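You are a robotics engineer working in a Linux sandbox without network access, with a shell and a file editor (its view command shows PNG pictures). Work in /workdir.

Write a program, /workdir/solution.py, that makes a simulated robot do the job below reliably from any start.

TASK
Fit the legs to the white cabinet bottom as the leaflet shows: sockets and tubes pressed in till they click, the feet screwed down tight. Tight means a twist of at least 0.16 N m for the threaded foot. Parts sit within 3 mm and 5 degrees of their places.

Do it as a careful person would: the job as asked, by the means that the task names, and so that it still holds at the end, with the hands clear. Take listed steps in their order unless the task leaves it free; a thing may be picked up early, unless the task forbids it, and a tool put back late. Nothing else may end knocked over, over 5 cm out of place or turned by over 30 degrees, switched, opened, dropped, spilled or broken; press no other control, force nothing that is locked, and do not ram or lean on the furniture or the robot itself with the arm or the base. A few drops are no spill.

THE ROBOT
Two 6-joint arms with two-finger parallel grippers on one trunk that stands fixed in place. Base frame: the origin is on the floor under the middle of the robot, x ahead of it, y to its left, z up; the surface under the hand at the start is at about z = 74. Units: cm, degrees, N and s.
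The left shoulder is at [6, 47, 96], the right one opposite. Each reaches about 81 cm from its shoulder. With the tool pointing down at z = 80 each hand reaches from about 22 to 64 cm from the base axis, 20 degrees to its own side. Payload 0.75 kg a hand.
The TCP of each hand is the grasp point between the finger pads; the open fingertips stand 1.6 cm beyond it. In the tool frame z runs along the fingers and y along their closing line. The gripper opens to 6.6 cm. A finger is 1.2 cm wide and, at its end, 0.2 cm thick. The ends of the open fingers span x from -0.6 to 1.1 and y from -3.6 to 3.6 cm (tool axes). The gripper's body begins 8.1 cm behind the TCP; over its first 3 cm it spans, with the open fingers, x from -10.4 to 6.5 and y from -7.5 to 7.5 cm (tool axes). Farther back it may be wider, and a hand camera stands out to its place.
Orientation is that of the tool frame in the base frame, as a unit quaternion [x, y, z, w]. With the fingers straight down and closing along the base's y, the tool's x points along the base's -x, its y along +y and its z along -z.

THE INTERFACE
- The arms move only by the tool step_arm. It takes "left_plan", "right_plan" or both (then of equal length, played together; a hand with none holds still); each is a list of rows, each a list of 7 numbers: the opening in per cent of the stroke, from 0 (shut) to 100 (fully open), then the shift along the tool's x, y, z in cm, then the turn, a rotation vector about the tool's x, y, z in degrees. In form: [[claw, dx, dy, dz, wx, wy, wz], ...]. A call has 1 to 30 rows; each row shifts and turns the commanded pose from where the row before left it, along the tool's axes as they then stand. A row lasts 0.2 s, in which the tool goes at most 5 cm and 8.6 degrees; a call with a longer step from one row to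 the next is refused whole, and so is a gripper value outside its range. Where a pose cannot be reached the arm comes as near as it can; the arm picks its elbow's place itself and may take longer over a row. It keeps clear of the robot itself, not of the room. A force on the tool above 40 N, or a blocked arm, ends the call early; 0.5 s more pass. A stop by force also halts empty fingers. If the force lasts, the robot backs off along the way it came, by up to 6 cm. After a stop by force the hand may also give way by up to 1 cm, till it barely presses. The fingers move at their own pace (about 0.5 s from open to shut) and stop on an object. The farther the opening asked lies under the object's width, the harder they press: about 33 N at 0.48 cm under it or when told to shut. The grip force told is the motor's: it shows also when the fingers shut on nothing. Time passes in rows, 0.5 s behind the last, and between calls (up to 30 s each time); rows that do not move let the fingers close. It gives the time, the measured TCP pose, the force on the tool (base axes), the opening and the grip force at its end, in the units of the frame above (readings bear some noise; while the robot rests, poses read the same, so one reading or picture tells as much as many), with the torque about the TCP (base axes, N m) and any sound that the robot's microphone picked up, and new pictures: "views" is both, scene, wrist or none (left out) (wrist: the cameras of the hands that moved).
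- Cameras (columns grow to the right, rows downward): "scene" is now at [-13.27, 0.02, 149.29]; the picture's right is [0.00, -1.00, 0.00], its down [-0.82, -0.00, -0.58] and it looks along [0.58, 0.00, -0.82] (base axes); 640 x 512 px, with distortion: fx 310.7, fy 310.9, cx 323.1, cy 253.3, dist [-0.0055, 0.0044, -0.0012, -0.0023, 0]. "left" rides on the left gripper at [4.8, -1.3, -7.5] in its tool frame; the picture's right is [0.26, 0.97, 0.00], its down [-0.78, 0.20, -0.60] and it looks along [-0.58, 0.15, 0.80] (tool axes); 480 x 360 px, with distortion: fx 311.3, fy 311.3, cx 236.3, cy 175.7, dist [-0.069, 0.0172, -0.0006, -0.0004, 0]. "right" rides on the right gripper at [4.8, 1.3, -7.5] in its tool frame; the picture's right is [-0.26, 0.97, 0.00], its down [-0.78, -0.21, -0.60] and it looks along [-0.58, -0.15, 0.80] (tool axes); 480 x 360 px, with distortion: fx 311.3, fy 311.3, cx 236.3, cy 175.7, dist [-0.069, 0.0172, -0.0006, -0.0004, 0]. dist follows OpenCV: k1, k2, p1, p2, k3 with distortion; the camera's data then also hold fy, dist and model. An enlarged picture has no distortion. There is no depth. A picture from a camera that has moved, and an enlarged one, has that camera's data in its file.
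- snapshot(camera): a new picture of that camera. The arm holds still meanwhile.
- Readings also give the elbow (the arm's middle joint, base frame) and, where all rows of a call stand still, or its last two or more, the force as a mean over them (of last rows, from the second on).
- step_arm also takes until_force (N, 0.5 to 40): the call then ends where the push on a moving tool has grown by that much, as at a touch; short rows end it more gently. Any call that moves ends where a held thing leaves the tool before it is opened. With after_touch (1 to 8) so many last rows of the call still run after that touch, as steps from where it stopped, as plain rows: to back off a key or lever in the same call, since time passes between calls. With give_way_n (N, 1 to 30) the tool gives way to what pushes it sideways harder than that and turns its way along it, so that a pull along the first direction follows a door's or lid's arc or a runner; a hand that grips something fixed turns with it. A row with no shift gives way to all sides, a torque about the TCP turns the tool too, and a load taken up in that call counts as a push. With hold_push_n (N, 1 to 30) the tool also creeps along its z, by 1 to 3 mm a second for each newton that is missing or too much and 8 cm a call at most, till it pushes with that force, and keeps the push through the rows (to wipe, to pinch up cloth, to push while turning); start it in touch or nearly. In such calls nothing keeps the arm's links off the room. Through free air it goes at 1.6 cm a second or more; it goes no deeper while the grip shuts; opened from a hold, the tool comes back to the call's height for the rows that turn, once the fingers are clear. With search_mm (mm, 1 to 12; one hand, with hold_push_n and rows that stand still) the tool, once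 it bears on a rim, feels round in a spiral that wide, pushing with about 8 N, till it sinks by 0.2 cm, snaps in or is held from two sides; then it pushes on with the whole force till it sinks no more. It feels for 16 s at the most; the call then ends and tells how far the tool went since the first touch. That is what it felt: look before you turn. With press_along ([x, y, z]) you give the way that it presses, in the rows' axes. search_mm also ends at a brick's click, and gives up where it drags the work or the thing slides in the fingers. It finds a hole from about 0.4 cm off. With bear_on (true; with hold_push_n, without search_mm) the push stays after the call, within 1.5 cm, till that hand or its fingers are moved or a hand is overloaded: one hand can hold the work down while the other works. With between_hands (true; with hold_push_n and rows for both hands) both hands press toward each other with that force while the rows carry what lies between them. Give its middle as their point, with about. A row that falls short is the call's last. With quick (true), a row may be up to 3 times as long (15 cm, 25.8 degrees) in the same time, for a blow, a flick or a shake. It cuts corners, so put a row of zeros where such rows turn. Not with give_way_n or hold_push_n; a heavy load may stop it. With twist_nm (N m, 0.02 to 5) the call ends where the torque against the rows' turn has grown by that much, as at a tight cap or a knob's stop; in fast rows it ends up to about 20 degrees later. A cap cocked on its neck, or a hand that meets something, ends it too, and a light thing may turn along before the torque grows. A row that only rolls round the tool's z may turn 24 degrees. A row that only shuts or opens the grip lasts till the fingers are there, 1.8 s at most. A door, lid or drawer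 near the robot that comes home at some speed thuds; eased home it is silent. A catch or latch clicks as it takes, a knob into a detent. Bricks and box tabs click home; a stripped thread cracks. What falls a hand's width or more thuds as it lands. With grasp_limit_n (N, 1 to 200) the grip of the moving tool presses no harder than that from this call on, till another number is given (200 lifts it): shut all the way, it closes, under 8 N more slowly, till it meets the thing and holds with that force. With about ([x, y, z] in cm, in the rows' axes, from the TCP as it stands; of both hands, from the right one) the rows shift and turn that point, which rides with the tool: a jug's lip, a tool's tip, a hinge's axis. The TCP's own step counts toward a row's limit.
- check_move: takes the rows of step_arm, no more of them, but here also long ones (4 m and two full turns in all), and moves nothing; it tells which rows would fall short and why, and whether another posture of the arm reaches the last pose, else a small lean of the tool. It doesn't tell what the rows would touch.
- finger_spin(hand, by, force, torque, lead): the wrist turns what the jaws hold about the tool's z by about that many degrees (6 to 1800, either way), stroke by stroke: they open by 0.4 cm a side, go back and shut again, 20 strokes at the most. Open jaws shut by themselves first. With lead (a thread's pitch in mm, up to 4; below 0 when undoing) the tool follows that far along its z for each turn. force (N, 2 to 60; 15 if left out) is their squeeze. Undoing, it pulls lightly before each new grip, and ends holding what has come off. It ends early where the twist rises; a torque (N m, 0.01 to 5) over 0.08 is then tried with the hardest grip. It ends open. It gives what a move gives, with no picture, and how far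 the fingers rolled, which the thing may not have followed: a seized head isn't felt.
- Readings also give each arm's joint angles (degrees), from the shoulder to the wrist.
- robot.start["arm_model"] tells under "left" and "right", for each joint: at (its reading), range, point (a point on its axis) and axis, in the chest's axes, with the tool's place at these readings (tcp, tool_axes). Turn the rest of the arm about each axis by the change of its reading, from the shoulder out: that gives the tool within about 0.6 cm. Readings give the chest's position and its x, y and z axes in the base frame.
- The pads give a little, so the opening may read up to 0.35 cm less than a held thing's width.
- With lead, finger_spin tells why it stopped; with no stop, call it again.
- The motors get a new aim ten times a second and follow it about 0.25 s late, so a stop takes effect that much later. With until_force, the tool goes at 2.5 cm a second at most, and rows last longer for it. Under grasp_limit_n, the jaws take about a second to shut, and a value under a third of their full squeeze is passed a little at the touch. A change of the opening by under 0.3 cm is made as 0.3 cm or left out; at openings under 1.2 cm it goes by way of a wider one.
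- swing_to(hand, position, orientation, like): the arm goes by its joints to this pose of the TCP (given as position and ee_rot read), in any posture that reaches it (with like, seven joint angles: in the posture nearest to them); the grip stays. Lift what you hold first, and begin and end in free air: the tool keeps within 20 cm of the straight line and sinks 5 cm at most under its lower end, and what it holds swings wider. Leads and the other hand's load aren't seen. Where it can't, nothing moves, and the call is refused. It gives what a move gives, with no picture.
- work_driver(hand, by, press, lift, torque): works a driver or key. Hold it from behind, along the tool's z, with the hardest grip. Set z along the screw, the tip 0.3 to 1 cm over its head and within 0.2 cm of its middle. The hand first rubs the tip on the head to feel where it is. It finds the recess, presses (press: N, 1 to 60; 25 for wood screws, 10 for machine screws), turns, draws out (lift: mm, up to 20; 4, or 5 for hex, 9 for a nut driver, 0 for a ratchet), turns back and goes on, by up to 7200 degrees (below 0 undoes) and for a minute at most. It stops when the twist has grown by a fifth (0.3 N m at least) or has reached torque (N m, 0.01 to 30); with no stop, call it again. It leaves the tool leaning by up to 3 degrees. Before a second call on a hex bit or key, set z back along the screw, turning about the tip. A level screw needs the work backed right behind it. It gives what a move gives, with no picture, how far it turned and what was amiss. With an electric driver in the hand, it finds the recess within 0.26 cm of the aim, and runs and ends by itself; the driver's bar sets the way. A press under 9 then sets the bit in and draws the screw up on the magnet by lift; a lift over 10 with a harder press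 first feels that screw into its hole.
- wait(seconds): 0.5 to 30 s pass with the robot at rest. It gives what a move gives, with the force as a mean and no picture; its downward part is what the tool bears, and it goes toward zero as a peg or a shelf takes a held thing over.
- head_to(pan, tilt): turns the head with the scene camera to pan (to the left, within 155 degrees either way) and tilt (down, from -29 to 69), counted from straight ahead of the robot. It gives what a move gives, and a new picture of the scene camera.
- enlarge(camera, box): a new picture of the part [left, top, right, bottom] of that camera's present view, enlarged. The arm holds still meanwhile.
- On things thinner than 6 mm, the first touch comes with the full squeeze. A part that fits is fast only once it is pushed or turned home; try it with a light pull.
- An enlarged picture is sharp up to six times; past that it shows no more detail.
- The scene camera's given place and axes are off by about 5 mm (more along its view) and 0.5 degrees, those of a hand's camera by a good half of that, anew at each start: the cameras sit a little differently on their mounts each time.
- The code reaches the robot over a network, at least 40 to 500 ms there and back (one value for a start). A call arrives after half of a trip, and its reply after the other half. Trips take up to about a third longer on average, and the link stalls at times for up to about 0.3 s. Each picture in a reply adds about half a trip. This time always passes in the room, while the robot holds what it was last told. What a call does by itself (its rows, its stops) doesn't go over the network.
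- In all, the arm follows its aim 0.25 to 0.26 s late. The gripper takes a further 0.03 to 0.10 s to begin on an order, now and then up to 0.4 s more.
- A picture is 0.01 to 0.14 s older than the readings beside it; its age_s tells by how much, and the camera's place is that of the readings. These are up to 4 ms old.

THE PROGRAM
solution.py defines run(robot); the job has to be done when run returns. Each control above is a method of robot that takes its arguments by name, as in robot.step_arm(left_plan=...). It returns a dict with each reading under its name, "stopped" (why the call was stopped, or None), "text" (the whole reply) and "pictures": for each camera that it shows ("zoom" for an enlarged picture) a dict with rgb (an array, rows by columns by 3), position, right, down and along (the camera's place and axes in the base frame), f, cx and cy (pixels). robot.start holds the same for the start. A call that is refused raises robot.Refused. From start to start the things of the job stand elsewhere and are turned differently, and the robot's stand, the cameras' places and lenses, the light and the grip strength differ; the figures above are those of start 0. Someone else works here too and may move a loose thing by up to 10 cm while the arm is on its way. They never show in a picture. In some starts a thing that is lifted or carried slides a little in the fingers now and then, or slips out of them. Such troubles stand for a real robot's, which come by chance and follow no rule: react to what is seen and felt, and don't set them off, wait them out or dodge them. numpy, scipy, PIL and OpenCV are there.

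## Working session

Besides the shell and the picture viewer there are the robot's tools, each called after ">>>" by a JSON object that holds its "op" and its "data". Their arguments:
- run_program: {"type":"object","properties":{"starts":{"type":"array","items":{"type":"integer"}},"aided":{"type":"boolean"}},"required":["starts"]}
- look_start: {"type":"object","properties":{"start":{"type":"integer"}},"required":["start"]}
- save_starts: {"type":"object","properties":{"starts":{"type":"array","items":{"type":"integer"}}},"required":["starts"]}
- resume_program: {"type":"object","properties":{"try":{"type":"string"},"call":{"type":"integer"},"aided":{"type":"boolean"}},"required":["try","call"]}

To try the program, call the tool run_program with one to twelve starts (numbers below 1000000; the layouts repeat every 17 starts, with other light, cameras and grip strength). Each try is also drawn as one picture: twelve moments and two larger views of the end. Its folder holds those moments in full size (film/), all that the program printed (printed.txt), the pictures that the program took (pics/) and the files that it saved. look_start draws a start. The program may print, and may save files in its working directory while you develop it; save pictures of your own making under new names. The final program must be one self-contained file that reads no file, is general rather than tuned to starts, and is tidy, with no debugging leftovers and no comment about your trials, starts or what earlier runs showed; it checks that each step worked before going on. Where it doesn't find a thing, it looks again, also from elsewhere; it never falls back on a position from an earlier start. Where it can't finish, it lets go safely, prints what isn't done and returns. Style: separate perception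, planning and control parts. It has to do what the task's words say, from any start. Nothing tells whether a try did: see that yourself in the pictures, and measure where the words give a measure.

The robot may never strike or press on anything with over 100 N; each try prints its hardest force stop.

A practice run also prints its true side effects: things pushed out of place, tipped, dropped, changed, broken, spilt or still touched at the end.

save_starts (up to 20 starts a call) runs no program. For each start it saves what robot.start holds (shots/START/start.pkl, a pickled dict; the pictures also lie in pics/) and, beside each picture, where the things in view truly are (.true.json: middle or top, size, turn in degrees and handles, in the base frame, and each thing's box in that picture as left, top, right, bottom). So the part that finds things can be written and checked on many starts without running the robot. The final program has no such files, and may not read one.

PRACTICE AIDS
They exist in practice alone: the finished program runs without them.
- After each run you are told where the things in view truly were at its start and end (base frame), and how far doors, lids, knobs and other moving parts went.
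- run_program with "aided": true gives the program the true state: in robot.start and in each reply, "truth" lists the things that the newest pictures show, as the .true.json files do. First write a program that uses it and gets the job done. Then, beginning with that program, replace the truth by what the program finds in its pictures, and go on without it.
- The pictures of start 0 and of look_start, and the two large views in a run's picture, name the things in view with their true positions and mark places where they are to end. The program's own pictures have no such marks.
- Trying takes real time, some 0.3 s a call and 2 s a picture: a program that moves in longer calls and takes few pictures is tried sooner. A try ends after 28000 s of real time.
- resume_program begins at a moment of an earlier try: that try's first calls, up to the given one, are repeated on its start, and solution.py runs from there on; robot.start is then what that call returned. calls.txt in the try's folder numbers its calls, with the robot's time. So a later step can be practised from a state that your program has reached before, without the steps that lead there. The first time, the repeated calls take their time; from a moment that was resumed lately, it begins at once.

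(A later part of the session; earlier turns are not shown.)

```bash
cd /workdir; sed -n '/right cal/,$p' runs/023_start23/dev.txt | cut -c1-170 | awk '{ $1=$1 } 1' | sed 's/(the readings.*//' | head -120
```

```text
54 138 right cal [-0.96 0.12 -0.52 4.21 0.41 -0.93 0. -0.31 -0.04 0.18 0.07 0.27 0.23 -0.18 -0.03 0. -0.02]
54 138 socket at [44.04 39.08 75.94] tilt 31 to (9.0, -7.8) by left cost 2.3
57 150 part 0.72 at [44.15 39.12 75.85] tilt 31 off [ 0.11 0.03 -0.09]
57 150 pick cost 2.5 lean 28 roll [0. 0. 0.] opening 6.0
59 154 at grasp [ 0.13 -0.01 0.14 0.26 -0.39 -0.14] F [2.9 1.2 4. ]
62 159 held 0.72 gap 4.08 moved [ 0.04 0.03 -0.12 -0.08 0.44 -0.33]
67 172 held 0.70 gap 4.08 moved [-0. -0. -0. 0.09 -0.04 0.03]
67 172 panel 0.86 moved [ 0.04 -0. -0. -0. -0. 0.02]
67 172 place (9.0, -7.8) cost 2.1
69 174 held 0.71 gap 4.08 moved [-0. 0. 0. -0.04 0.01 -0.01]
69 174 panel 0.86 moved [-0.02 -0. 0.01 -0. 0. 0.01]
70 176 down [0.03 0.1 1.75] bias [-0.02 -0.06 0.12]
71 177 down [-0.06 -0.01 1.49] bias [ 0.02 -0.05 0.16]
72 178 down [-0.05 -0.05 1.28] bias [ 0.05 -0.02 0.18]
72 178 near [-0.05 -0.05 1.28]
73 180 probe [ 0.09 -0.18 1.21] F [-10.4 12.7 6.5]
75 182 held 0.72 gap 4.07 moved [ 0.13 -0.01 -0.13 0.89 2.23 -3.65]
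75 182 panel 0.27 moved [-0.94 -0.94 0.03 -0.01 0.03 -1.04]
75 182 ## the panel is not where it was seen
79 189 held 0.74 gap 4.07 moved [ 0. 0. -0.01 -0. 0.02 -0.07]
81 192 put [ 0.01 -0.08 -0. 0.01 -0.18 0.24] F [ 5.7 -7. 11.5]
90 207 slab 1.81 moved [-1.36 -4.46 -0.01 0. 0. 0.69]
90 207 slab 1.44 moved [-0.15 -0.8 0. 0. 0. -2.48]
90 207 socket at [49.88 8.01 75.96] tilt 0 to (9.0, -7.8) by left cost 3.6
92 224 part 0.71 at [49.92 8. 75.94] tilt 0 off [ 0.03 -0.01 -0.02]
92 224 pick cost 3.6 lean 20 roll [0. 0. 0.] opening 6.0
94 228 at grasp [-0.06 0.03 0.12 0.1 -0.01 0.01] F [-9.7 8.9 3.6]
97 233 held 0.69 gap 4.08 moved [-0.03 0.03 0.08 -0.15 -0.28 -0.02]
101 239 held 0.65 gap 4.08 moved [-0.01 -0. 0.02 0.07 0.07 0.08]
101 239 panel 0.88 moved [ 0.02 -0. 0.03 -0. 0. -0. ]
101 239 place (9.0, -7.8) cost 3.3
103 242 held 0.67 gap 4.08 moved [ 0. 0. -0.01 0.05 0. -0.05]
103 242 panel 0.85 moved [ 0.01 -0. -0. -0. -0. -0.01]
104 244 down [-0. -0. 1.95] bias [0. 0. 0.01]
105 245 down [-0.04 0.04 1.45] bias [ 0.02 -0.02 0.08]
106 246 down [-0.06 0.1 1.06] bias [ 0.06 -0.09 0.22]
106 246 near [-0.06 0.1 1.06]
107 248 probe [0. 0. 0.63] F [-12.7 19.5 2.1]
108 249 in [-0.01 -0.1 0.12] F [ 2.6 -3.8 4.1]
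109 250 press 6 [-0.35 0.16 2.53] F [-3.4 3.6 11.9]
110 252 press 12 [-0.48 0.25 2.53] F [ 5.9 -6.3 12.9]
111 253 press 17 [-0.66 0.4 2.51] F [-1.6 5.7 17.6]
112 254 press 21 [-0.82 0.5 2.49] F [-3.1 8.7 20.6]
113 256 press 25 [-0.84 0.52 2.49] F [10.2 -9.6 24.8]
114 257 press 28 [-1.02 0.67 2.42] F [-5.4 12.9 24.3]
115 258 ! snap None
115 258 press 31 [-1.08 0.7 2.21] F [ 15.1 -18. 30.8]
116 259 ! None stopped in row 2 (left hand): the force on the tool passed its limit at 40 N 
116 259 ## socket 1 is fast
117 262 slide [ 0.56 0.35 0.02 0.17 -0.16 1.13] F [ 13.7 -20. -10.3]
118 263 slide [-0.02 0.12 0.01 -0.15 -0.24 0.24] F [ 14. -21.8 -10.5]
123 271 panel 0.79 moved [-0.59 0.36 -0.03 -0.03 0.04 2.05]
123 271 height 0.71 miss [-0. 0. 0.] tilt 0.0 upright True
131 284 slab 1.87 moved [-0.05 0.01 -0. 0.03 -0.04 -0.08]
131 284 socket at [37.88 -5.06 77.8 ] tilt 1 to (-9.0, -7.8) by right cost 4.1
135 302 part 0.49 at [38.86 -5.2 77.29] tilt 7 off [ 0.98 -0.14 -0.51]
135 302 pick cost 4.9 lean 25 roll [0. 0. 0.] opening 6.0
137 309 at grasp [ 0.15 0.02 0.03 0.13 -0.16 -0.27] F [-4.9 -8.2 2.7]
140 314 held 0.63 gap 3.97 moved [-0.76 0.12 0.56 -1.99 -7.77 -1.71]
144 320 held 0.62 gap 3.95 moved [-0.2 -0.07 -0.08 1.22 -5.14 1.66]
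144 320 panel 0.05 moved [-1.32 0.91 -0.03 0.03 0.02 -2.54]
145 323 ! None stopped in row 5 (right hand): the force on the tool passed its limit at 40 N 
145 323 ## the right arm was stopped: stopped in row 5 (right hand): the force on the tool passed its limit at 40 N 
149 330 ! None stopped in row 6 (right hand): the force on the tool passed its limit at 40 N 
149 330 ## the right arm was stopped: stopped in row 6 (right hand): the force on the tool passed its limit at 40 N 
153 337 ! None stopped in row 6 (right hand): the force on the tool passed its limit at 40 N 
153 337 ## the right arm was stopped: stopped in row 6 (right hand): the force on the tool passed its limit at 40 N 
157 345 ! None stopped in row 6 (right hand): the force on the tool passed its limit at 40 N 
157 345 ## the right arm was stopped: stopped in row 6 (right hand): the force on the tool passed its limit at 40 N 
160 345 slab 1.01 moved [ 4.58 4.85 0. 0. 0. -1.58]
160 345 slab 0.86 moved [-0.1 -1.03 0. 0. 0. 0.2 ]
160 345 socket at [60.37 12.73 75.91] tilt 31 to (-9.0, -7.8) by left cost inf
160 345 ## no socket can be brought to its place
166 387 held 0.56 gap 3.95 moved [-0.04 -0.3 0.64 6.22 1.77 3.94]
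168 391 put [-0.49 0.33 -1.04 -0.42 0.84 0.56] F [-15.6 -11.1 0.7]
177 406 slab 1.77 moved [16.32 -7.18 0. 0. 0. 2.66]
177 406 socket at [60.39 12.73 75.91] tilt 31 to (-9.0, -7.8) by left cost inf
177 406 ## no socket can be brought to its place
180 406 slab 1.76 moved [ 0. -0. 0. 0. 0. -0.]
180 406 socket at [60.39 12.73 75.91] tilt 31 to (-9.0, -7.8) by left cost inf
180 406 ## no socket can be brought to its place
183 406 slab 1.77 moved [ 0. -0. 0. 0. 0. -0.]
183 406 socket at [60.39 12.73 75.92] tilt 31 to (-9.0, -7.8) by left cost inf
183 406 ## no socket can be brought to its place
186 406 slab 1.77 moved [-0. 0. 0. 0. 0. -0.]
186 406 socket at [60.39 12.73 75.91] tilt 31 to (-9.0, -7.8) by left cost inf
186 406 ## no socket can be brought to its place
189 406 slab 1.76 moved [ 0. -0. 0. 0. 0. 0.]
189 406 socket at [60.39 12.73 75.92] tilt 31 to (-9.0, -7.8) by left cost inf
189 406 ## no socket can be brought to its place
189 406 ## too many setbacks
189 406 ## real 844 sim 405.6
```

```bash
cd /workdir && sed -n '/tube 4 is fast/,$p' runs/023_start32/dev.txt | grep -v "down \[" | cut -c1-170 | awk '{ $1=$1 } 1' | sed 's/(the readings.*//' | head -150
```

```text
470 786 ## tube 4 is fast
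474 791 panel 0.73 moved [ 0.01 -0.03 -0.01 0.01 -0.07 0.12]
474 791 height 0.70 miss [-0.05 0.01 -0.07] tilt 0.7 upright True
479 796 slab 1.84 moved [ 0.04 -0. 0.02 0.09 -0.01 -0.04]
479 796 foot at [ 51.1 -29.66 75.85] tilt 23 to (9.0, -7.8) by right cost 2.0
482 807 part 0.66 at [ 51.15 -29.66 75.94] tilt 21 off [0.05 0. 0.09]
482 807 pick cost 2.1 lean 3 roll [0. 0. 0.] opening 6.6
484 811 at grasp [ 0.03 0.08 0.06 0.12 0.02 -0.01] F [3. 0.9 2.9]
487 814 held 0.64 gap 4.86 moved [-0.13 -0.02 0.04 1.75 -2.23 1.7 ]
491 821 held 0.56 gap 4.86 moved [ 0.2 0.03 -0.17 2.94 6.82 0.94]
491 821 panel 0.75 moved [-0.03 -0.04 0.03 0.04 -0.18 0. ]
491 821 place (9.0, -7.8) cost 1.2
493 823 held 0.63 gap 4.86 moved [-0.1 -0.01 0.08 -1.46 -3.16 -1.25]
493 823 panel 0.73 moved [-0.01 0.02 -0.02 0.01 0.01 0.02]
495 827 near [-0.05 -0.03 1.63]
496 828 probe [0.17 0.09 1.34] F [-2.5 -3.2 4.9]
498 830 held 0.57 gap 4.86 moved [ 0.06 0.01 -0.05 0.97 1.62 0.86]
498 830 panel 0.74 moved [ 0.08 0.06 -0.01 -0. -0.03 -0.01]
501 833 near [-0. -0.03 1.54]
502 834 probe [0.04 0.07 1.33] F [ 9.4 5.9 15.3]
504 836 held 0.61 gap 4.86 moved [-0.04 -0.04 0.1 -0.54 2.8 -0.28]
504 836 panel 0.74 moved [-0.26 -0.15 -0.01 0.01 -0.01 0.33]
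507 840 near [0.09 0. 1.23]
508 841 probe [0.08 0.02 1.23] F [15.3 17.8 2.2]
508 841 in [0.08 0.02 1.23] F [15.3 17.8 2.2]
514 854 panel 0.83 moved [ 0.04 0. -0.01 0. -0.04 -0.25]
514 854 height 0.69 miss [ 0.05 -0.03 1.2 ] tilt 0.4 upright True
517 862 turn 0 miss [ 0.04 -0.19 -0.22 -0.43 0.2 -0.28] torque [ 0.17 -0.07 0.08] F [-10.3 -16. -0.9]
517 862 stroke 85 total 85
520 868 panel 0.76 moved [-0.11 -0.22 -0.03 0.08 0.02 -0.15]
520 868 height 0.72 miss [ 0.02 -0.03 1.14] tilt 0.5 upright True
523 876 turn 0 miss [-0.04 0.07 0.58 0.08 -0.07 0.33] torque [ 0.29 -0.1 0.12] F [-17.3 -20.5 3.9]
523 876 stroke 85 total 170
526 882 panel 0.83 moved [ 0.04 0.01 0. 0. 0.01 -0.08]
526 882 height 0.74 miss [ 0.05 -0.03 1.03] tilt 0.6 upright True
529 891 turn 0 miss [-0.11 -0.08 -0.45 -0.33 0.45 0.2 ] torque [ 0.38 -0.06 0.1 ] F [-15.1 -20.4 -3. ]
529 891 stroke 85 total 255
532 897 panel 0.83 moved [ 0.11 -0.1 0.01 0.01 0.03 -0.27]
532 897 height 0.72 miss [ 0.04 -0.02 0.93] tilt 0.5 upright True
535 906 turn 0 miss [-0.12 -0.06 -0.58 -0.25 0.56 -0.04] torque [ 0.42 -0.04 0.09] F [-15.5 -20.7 -4.9]
535 906 stroke 85 total 340
538 912 panel 0.82 moved [ 0.02 -0.07 -0.01 0. 0. -0.06]
538 912 height 0.72 miss [ 0.03 -0.02 0.85] tilt 0.6 upright True
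541 920 turn 0 miss [-0.13 -0.11 -0.37 -0.06 0.2 0.2 ] torque [ 0.23 -0.04 0.13] F [-14.8 -18.2 -0.7]
541 920 stroke 85 total 425
544 927 panel 0.76 moved [-0.14 -0.1 0. 0.02 -0.04 -0.06]
544 927 height 0.73 miss [ 0.04 -0.04 0.75] tilt 0.6 upright True
547 935 turn 0 miss [-0.08 -0.02 -0.17 0.03 0.3 0.04] torque [ 0.19 -0.13 0.1 ] F [-15.5 -19.7 -0.6]
547 935 stroke 85 total 510
550 942 panel 0.80 moved [-0. -0.02 0. -0. -0. -0.01]
550 942 height 0.73 miss [ 0.05 -0.03 0.65] tilt 0.6 upright True
553 950 turn 0 miss [-0.12 -0.13 -0.69 -0.47 0.83 -0.07] torque [ 0.41 -0.07 0.07] F [-15.5 -19.4 -2.2]
553 950 stroke 85 total 595
556 956 panel 0.76 moved [ 0.12 -0.15 0. 0.04 0.02 -0.29]
556 956 height 0.72 miss [ 0.06 -0.03 0.56] tilt 0.5 upright True
559 964 turn 0 miss [-0.09 -0.18 -0.41 -0.25 0.4 0.21] torque [ 0.28 -0.1 0.11] F [-14.7 -19.5 -3.4]
559 964 stroke 85 total 680
562 970 panel 0.74 moved [-0. -0.21 0. 0.01 -0.01 -0.28]
562 970 height 0.70 miss [ 0.03 -0.03 0.47] tilt 0.6 upright True
565 978 turn 0 miss [-0.22 -0.25 -0.81 -0.42 0.61 -0.02] torque [ 0.37 -0.08 0.14] F [-14.9 -18.6 -0.3]
565 978 stroke 85 total 765
568 985 panel 0.73 moved [ 0.16 -0.23 0.01 0.04 0.04 -0.49]
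568 985 height 0.71 miss [ 0.04 -0.01 0.38] tilt 0.5 upright True
571 994 turn 0 miss [ 0.01 -0.12 0.27 0.09 -0.08 0.22] torque [ 0.16 -0.1 0.12] F [-14.9 -18.4 0.7]
571 994 stroke 85 total 850
574 1000 panel 0.73 moved [-0.17 -0.18 -0.03 -0.01 -0.05 -0.11]
574 1000 height 0.71 miss [ 0.05 -0.03 0.28] tilt 0.7 upright True
577 1010 turn 0 miss [-0.14 -0.03 0.11 0.17 0.25 0.59] torque [ 0.14 -0.1 0.09] F [-14. -17.4 -0.5]
577 1010 stroke 85 total 935
580 1016 panel 0.77 moved [ 0.04 -0.04 0. -0. 0.02 -0.1 ]
580 1016 height 0.71 miss [ 0.05 -0.03 0.18] tilt 0.5 upright True
583 1024 turn 0 miss [-0.07 -0.1 -0.07 0.13 0.31 0.57] torque [ 0.09 -0.2 0.13] F [-14.9 -17.8 -0.3]
583 1024 stroke 85 total 1020
586 1030 panel 0.75 moved [-0.07 -0.1 0.01 -0.02 -0.03 -0.18]
586 1030 height 0.71 miss [ 0.04 -0.04 0.09] tilt 0.5 upright True
589 1034 tighten gone 2.08 torque [ 0.09 -0.15 0.1 ] F [18.2 19.9 -0.8] moved [-0.03 -0.11 -0.01]
590 1036 tighten gone 1.69 torque [ 0.27 -0.65 0.03] F [ 3. 6.5 -5. ] moved [-0.01 -0.17 -0.01]
591 1037 tighten gone 1.81 torque [ 0.18 -0.48 0.05] F [ 6.1 8.7 -4.3] moved [ 0.08 -0.14 -0.01]
592 1038 tighten gone 1.27 torque [-0.35 -0.46 0.14] F [15. 18.9 -0.4] moved [ 0.01 -0.04 -0. ]
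593 1039 stroke 0 total 1060
596 1042 panel 0.67 moved [-0.03 -0.5 0.11 -0.85 0.1 -0.59]
596 1042 height 0.70 miss [-0.02 -0.04 -0.05] tilt 0.5 upright True
599 1051 turn 0 miss [-0.05 -0.05 -0.08 -0.2 0.24 0.73] torque [ 0.26 -0.06 0.28] F [-14.6 -17.6 -1. ]
599 1051 stroke 85 total 1145
602 1057 panel 0.73 moved [-0.05 -0.01 -0.02 -0.02 0.04 -0.03]
602 1057 height 0.71 miss [-0. -0.03 -0.1 ] tilt 0.4 upright True
605 1061 tighten gone 1.06 torque [ 0.36 -0.06 0.42] F [ 5.8 6.8 -3. ] moved [ 0.14 -0.18 -0.03]
606 1062 tighten gone 0.90 torque [ 0.44 -0.07 0.53] F [ 8.6 9.2 -2.7] moved [ 0.14 -0.21 -0.01]
607 1063 tighten gone 0.83 torque [-0.2 0.19 0.55] F [16.9 17.8 -1.1] moved [ 0.02 -0.24 0. ]
608 1064 tighten gone 0.60 torque [0.14 0.14 0.52] F [17.7 16.3 -0.4] moved [ 0.05 -0.15 0.01]
609 1065 stroke 0 total 1185
612 1069 panel 0.52 moved [ 0.33 -0.86 -0.02 0.42 -0.01 -3.3 ]
612 1069 height 0.68 miss [ 0.03 -0.04 -0.04] tilt 0.6 upright True
613 1072 ## foot 1 is fast
618 1078 slab 1.85 moved [ 0.08 0.04 -0.05 0.21 0.07 0.22]
618 1078 foot at [ 56.2 -54.99 75.5 ] tilt 0 to (9.0, 7.8) by right cost 0.2
620 1086 part 0.59 at [ 56.16 -54.96 75.64] tilt 0 off [-0.04 0.03 0.14]
620 1086 pick cost 0.2 lean 0 roll [0. 0. 0.] opening 6.6
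622 1089 at grasp [ 0.04 0. -0.08 0.01 0. 0.01] F [2.4 0.2 3.1]
625 1093 held 0.68 gap 4.83 moved [-0.02 0.01 -0.09 -0.19 0.16 0. ]
629 1102 held 0.70 gap 4.83 moved [ 0.02 0. -0.03 -0.41 0.21 0. ]
629 1102 panel 0.78 moved [-0.05 -0.02 -0.01 0.02 0.05 0.09]
629 1102 place (9.0, 7.8) cost 0.0
631 1104 held 0.69 gap 4.83 moved [ 0. -0. -0. 0. 0.09 -0. ]
631 1104 panel 0.80 moved [-0.02 0. -0.01 0.02 0.05 -0.07]
634 1107 near [-0.03 -0.07 1.52]
635 1108 probe [ 0.01 -0.03 1.19] F [ 7.3 9.7 14.8]
635 1108 in [ 0.01 -0.03 1.19] F [ 7.3 9.7 14.8]
640 1117 panel 0.75 moved [ 0.04 -0.04 -0.03 -0. 0.07 0.05]
640 1117 height 0.62 miss [0.04 0. 1.29] tilt 1.3 upright True
643 1126 turn 0 miss [-0.2 -0.02 -0.24 -0.48 0.33 0.49] torque [ 0.37 -0.26 0.08] F [-10.3 -15.7 -2.4]
644 1130 turn 20 miss [-0.07 0.02 -0.23 -0.13 0.16 0.21] torque [0.02 0.06 0.02] F [ 6.1 12.1 -2.3]
645 1134 turn 40 miss [-0.06 -0.02 -0.21 -0.05 -0.08 0.42] torque [ 0.18 -0.03 0.06] F [ 4.6 7.8 -6.7]
646 1135 turn 60 miss [-0.09 -0.03 -0.2 -0.02 0.12 0.54] torque [ 0.13 -0.32 0.09] F [-0.7 1.4 -9.3]
646 1135 stroke 305 total 305
650 1147 panel 0.74 moved [-0.1 -0.04 -0. -0. 0.02 0.11]
650 1147 height 0.64 miss [0.01 0.04 0.86] tilt 0.8 upright True
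653 1155 turn 0 miss [-0.16 -0.03 -0.3 -0.12 0.15 0.26] torque [ 0.14 -0.08 0.06] F [-6.6 -9.9 -2. ]
654 1159 turn 20 miss [-0.03 -0.1 -0.33 -0.23 0.28 0.39] torque [-0.15 0.07 0.07] F [ 6.3 10.9 6.5]
655 1163 turn 40 miss [-0. -0.16 -0.31 -0.33 -0.16 0.51] torque [-0.12 0.2 0.07] F [ 6.1 10.8 -6.8]
656 1164 turn 60 miss [-0. -0.16 -0.31 -0.18 0.1 0.63] torque [-0.24 -0.13 0.15] F [ 4.9 8.3 -8.6]
656 1164 stroke 305 total 610
660 1177 panel 0.74 moved [ 0. -0.05 0. 0. 0.01 0.12]
660 1177 height 0.64 miss [0.01 0.04 0.54] tilt 0.8 upright True
663 1185 turn 0 miss [-0.11 -0.06 -0.25 -0.17 0.02 0.42] torque [ 0.3 -0.13 0.02] F [ -9.4 -15.6 0.2]
664 1188 ! pop, pop, thud, thud stopped in row 13 (right hand): the force on the tool passed its limit at 55 N 
664 1188 turn 20 miss [ 0.86 -0.11 0.65 0.13 -1.3 35.75] torque [ 0.24 -0.07 -0.06] F [ 4.4 8. -3. ]
664 1188 stroke 165 total 775
668 1196 panel 0.16 moved [ 0.81 -0.83 0.07 -0.04 0.02 1.06]
668 1196 ## the panel is not where it was seen
674 1206 slab 1.39 moved [ -2.47 -5.52 0.08 -0.05 -0.19 -10.4 ]
677 1222 panel 0.55 moved [-0.18 0.49 0.14 -0.31 0.31 -4.65]
677 1222 height 0.13 miss [ 0.02 0.02 -0.21] tilt 1.1 upright True
678 1224 part 0.63 at [32.01 -6.22 85.18] tilt 5 off [ 0.01 0.75 -0.76]
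679 1227 ## the foot is not in its place
685 1235 slab 1.38 moved [ 1.06 -0.13 -0.17 0.31 -0.31 4.65]
685 1235 foot at [32.01 -6.22 85.18] tilt 5 to (9.0, 7.8) by right cost 0.2
687 1246 part 0.64 at [31.99 -6.17 85.12] tilt 0 off [-0.02 0.05 -0.07]
687 1246 pick cost 0.4 lean 0 roll [0. 0. 0.] opening 6.6
689 1250 at grasp [ 0.11 0.06 0.02 0.11 -0.02 -0.17] F [2.5 3.2 4.6]
692 1254 held 0.68 gap 4.86 moved [ 0.02 -0.01 0.02 0.31 0.41 -0. ]
694 1256 held 0.66 gap 4.86 moved [ 0. 0. -0.01 0.04 -0.41 -0.04]
694 1256 panel 0.18 moved [ 0.77 1.55 0.24 -0.1 -0.25 3.36]
698 1261 slab 0.14 moved [0.18 0.35 0. 0. 0. 3.39]
700 1267 held 0.63 gap 4.83 moved [ -0.1 0.01 0.04 -0.27 -11.08 -0.07]
700 1267 panel 0.13 moved [ 0.67 -0.24 -0.03 0.06 0.16 0.95]
704 1271 slab 0.96 moved [ -1.98 -17.94 0. 0. 0. 59.05]
706 1275 held 0.51 gap 4.83 moved [ -0.57 0.05 0.06 0.7 -34.96 0.86]
706 1275 panel 0.13 moved [-0.93 -0.33 -0.02 -0.01 -0.15 1.38]
710 1279 slab 1.09 moved [ 7.49 -10.14 0. 0. 0. -1.23]
```

```bash
cd /workdir && ls && wc -l src/* && ls runs 2>/dev/null | tail -20
```

```text
V.pkl
an1.py
an10.py
an11.py
an2.py
an3.py
an4.py
an5.py
an6.py
an7.py
an8.py
an9.py
body_hf.pkl
build.py
cal1.pkl
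cal1.py
cal2.py
cals.pkl
dev.py
devhead.py
devlog.py
dims.py
dims2.py
ed.py
exp
exphead.py
fm.py
fr1.py
kin.py
lay.py
lay2.py
mont.py
o1.txt
o2.txt
old
pics
runs
shots
show.py
solution.py
src
st1.py
st2.py
start0
t.py
t2.py
t3.py
tr.py
v
   163 src/00_base.py
   118 src/10_shape.py
   203 src/15_things.py
    50 src/17_hand.py
   187 src/20_fit.py
    43 src/30_calib.py
   172 src/35_scene.py
   116 src/36_parts.py
   134 src/38_wrist.py
   155 src/39_eyes.py
   403 src/40_plan.py
   149 src/50_arm.py
   339 src/60_moves.py
   213 src/70_job.py
  2445 total
019_start45
019_start46
019_start47
019_start48
019_start49
019_start50
020_start0
020_start1
020_start3
020_start6
021_start0
021_start3
022_start17
022_start18
022_start19
022_start20
023_start23
023_start27
023_start31
023_start32
```

```bash
cd /workdir && cat src/70_job.py
```

```text
# ======================================================================================
# Control: the job
# ======================================================================================


class Job:
    ROUNDS = 30         # at most, for each kind of part

    def __init__(self, robot):
        self.robot = robot
        self.arms = [Arm(robot, name) for name in ("left", "right")]
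        self.eyes = Eyes(robot)
        self.world = self.planner = self.fitter = None

    def attempt(self, step, *arguments):
        """Whether the step went through without a setback."""
        try:
            step(*arguments)
        except (Setback, self.robot.Refused) as why:
            print(why)
            setback()  #DEV
            return False
        return True

    # ---- getting ready

    def prepare(self):
        """Finds the things and calibrates the arms; False if that does not work."""
        for arm in self.arms:
            arm.follow([PARKED], pace=1.3)
            arm.anchor()
        self.world = self.eyes.first_look()
        if self.world is None:
            return False
        self.planner = Planner(self.world, self.arms)
        self.fitter = Fitter(self.eyes, self.planner)
        return all(any(self.attempt(self.calibrate, arm) for _ in range(4)) for arm in self.arms)

    def calibrate(self, arm):
        before = self.world.slabs
        arm.cal.forget()
        for q in self.planner.viewpoints(arm, 9):
            self.fitter.travel(arm, q)
            self.eyes.calibrate(arm)
        self.fitter.park(arm)
        self.eyes.survey()
        say(arm.name, "cal", arm.cal.x)  #DEV
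        if any(length(a.middle - b.middle) > 0.3 for a, b in zip(before, self.world.slabs)):
            raise Setback(f"things were moved while the {arm.name} hand looked round")
        if len(arm.cal.views) < 6:
            raise Setback(f"the {arm.name} hand saw too little")

    # ---- bringing parts

    def search(self, kind):
        """Looks for a part that the scene camera does not show: in the open sites, then all over the table."""
        world = self.world
        for site in world.open_sites(kind):
            pick = self.planner.top_hold(kind, site)
            if np.isfinite(pick.cost) and self.fitter.inspect(pick.arm, backed(pick.tool), STROKE, site, kind) is not None:
                world.pending = site
            if world.pending or world.loose(kind):
                return
        self.eyes.doubted.clear()
        for arm in self.arms:
            self.clear_hands()
            for q in self.planner.patrol(arm):
                self.fitter.travel(arm, q, STROKE)
                self.eyes.scan(arm)
                if world.loose(kind):
                    self.clear_hands()
                    return self.bring(kind)
        raise Setback(f"no loose {kind.name} is seen")

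    def next_site(self, kind):
        """The far sites come first, so that no leg stands in the way; but the very first and last are near ones."""
        world, sites = self.world, self.world.open_sites(kind)
        if kind is SOCKET and len(sites) == len(SITES):
            return min(sites, key=lambda site: self.planner.route(world.loose(kind), site).pick.cost
                       + self.planner.reach(world.panel.pose, site).min() / 5)
        if kind is FOOT and len(sites) > 1:
            sites.remove(min(sites, key=lambda site: self.planner.reach(world.home, site).min()))
        return max(sites, key=lambda site: self.planner.reach(world.panel.pose, site).min())

    def bring(self, kind):
        """Takes one part one step nearer to its place."""
        world, fitter = self.world, self.fitter
        site = self.next_site(kind)
        in_the_way = [p for p in world.parts if length((p.middle - world.seat(site, kind)[:3, 3])[:2]) < 5.5]
        if in_the_way and in_the_way[0].kind is not kind:
            route = self.planner.route(in_the_way[:1])
        else:
            route = self.planner.route(in_the_way[:1] or world.loose(kind), site)
        pick = route.pick
        say(f"{kind.name} at {pick.thing.middle} tilt {pick.thing.tilt:.0f} to {site} by {pick.arm.name} cost {pick.cost:.1f}")  #DEV
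        if not np.isfinite(pick.cost):
            raise Setback(f"no {kind.name} can be brought to its place")
        arm = fitter.pick_up(route)
        place = self.planner.best_place(arm, arm.load.kind, arm.load.pose, route.targets)
        if place.target and place.target.site:
            place = fitter.sight_site(arm, place.target)
        if not np.isfinite(place.cost):
            raise Setback(f"the {kind.name} cannot be put in as it is held")
        say(f"   place {place.target.site or place.pose[:3, 3]} cost {place.cost:.1f}")  #DEV
        if place.target.site is None:
            return fitter.put_down(arm, place)
        for hand in self.arms:
            hand.clicked = False
        fitter.insert(arm, place)
        world.pending, arm.load = site, None
        slanted = lean(arm.tool) > max(25, lean(self.planner.top_hold(kind, site).tool) + 10)
        if kind is FOOT or (slanted and not arm.clicked):
            fitter.let_go(arm, place.opening)
            self.fasten()
        else:
            self.press_home(arm, place.opening)

    # ---- making them fast

    def note_fast(self):
        world = self.world
        kind = world.next_kind(world.pending)
        world.legs[world.pending].append(kind)
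        world.pending = None
        print(f"{kind.name} {len(SITES) - world.missing(kind)} is fast")

    def press_home(self, arm, opening, seated=False):
        """Presses the pending part in. One that is seen to be seated and stands a full push needs no new click."""
        world, site = self.world, self.world.pending
        kind, tool = world.next_kind(site), arm.tool
        hardest = self.fitter.press(arm, site)
        if not (arm.clicked or (seated and hardest > 32)):
            self.planner.failed.append(tool)
            self.fitter.let_go(arm, opening)
            raise Setback(f"the {kind.name} did not click")
        self.note_fast()
        if kind is SOCKET and world.missing(kind) == len(SITES) - 1:
            self.fitter.slide_panel(arm, site, self.planner.working_place(arm, arm.tool))
        self.fitter.let_go(arm, opening)
        picture = arm.look(); self.eyes.panel(arm, picture, site), self.eyes.height(arm, picture, site, kind)  #DEV

    def fasten(self):
        """Makes the pending part fast."""
        world, site = self.world, self.world.pending
        kind = world.next_kind(site)
        if kind is FOOT:
            if self.fitter.screw(site):
                return self.note_fast()
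        else:
            pick = self.fitter.take_hold(site, kind)
            if pick:
                height = pick.thing.pose[2, 3] - world.seat(site, kind)[2, 3]
                return self.press_home(pick.arm, pick.opening, seated=height < 0.1)
        raise Setback(f"the {kind.name} is not in its place")

    def put_panel_back(self):
        """Pushes the panel, by the tube that has no foot yet, to where it lay."""
        site = self.world.open_sites(FOOT)[0]
        pick = self.fitter.take_hold(site, TUBE)
        if pick is None:
            raise Setback("the tube is not where it was seen")
        self.fitter.slide_panel(pick.arm, site, self.planner.home_place(pick.arm, pick.arm.tool))
        self.fitter.let_go(pick.arm, pick.opening)

    # ---- the whole

    def clear_hand(self, arm):
        """Sets down what the hand holds, and takes it away from the table."""
        if arm.load:
            kind = arm.load.kind
            stages = self.planner.stages(kind, [], False) + self.planner.stages(kind, [], True)
            place = self.planner.best_place(arm, kind, arm.load.pose, stages)
            if place.target:
                self.fitter.put_down(arm, place)
        if arm.opening == 0 and arm.gap > 1:
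            self.fitter.let_go(arm, min(arm.gap + 1.5, STROKE))
        self.fitter.park(arm)

    def clear_hands(self):
        for arm in self.arms:
            any(self.attempt(self.clear_hand, arm) for _ in range(3))

    def do(self, kind):
        """Fits all the parts of one kind; False if that did not work."""
        world, pushes, searches = self.world, 0, 0
        for _ in range(self.ROUNDS):
            astray = length(world.panel.middle - world.home[:3, 3]) > 3
            if world.pending:
                self.attempt(self.fasten)
            elif not world.missing(kind) or searches > 4:
                break
            elif kind is FOOT and world.missing(kind) == 1 and astray and pushes < 3:
                pushes += 1
                self.attempt(self.put_panel_back)
            elif world.loose(kind):
                self.attempt(self.bring, kind)
            else:
                searches += 1
                self.attempt(self.search, kind)
            self.clear_hands()
            self.eyes.survey()
        return not world.missing(kind)


def run(robot):
    job = Job(robot)
    if not job.prepare():
        print("not done: no part is fitted, since the cabinet bottom could not be made out")
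    elif all(job.do(kind) for kind in KINDS):
        print("all four legs are fitted")
    else:
        for kind in KINDS:
            print(f"not done: {job.world.missing(kind)} of the {len(SITES)} {kind.name} parts")
```

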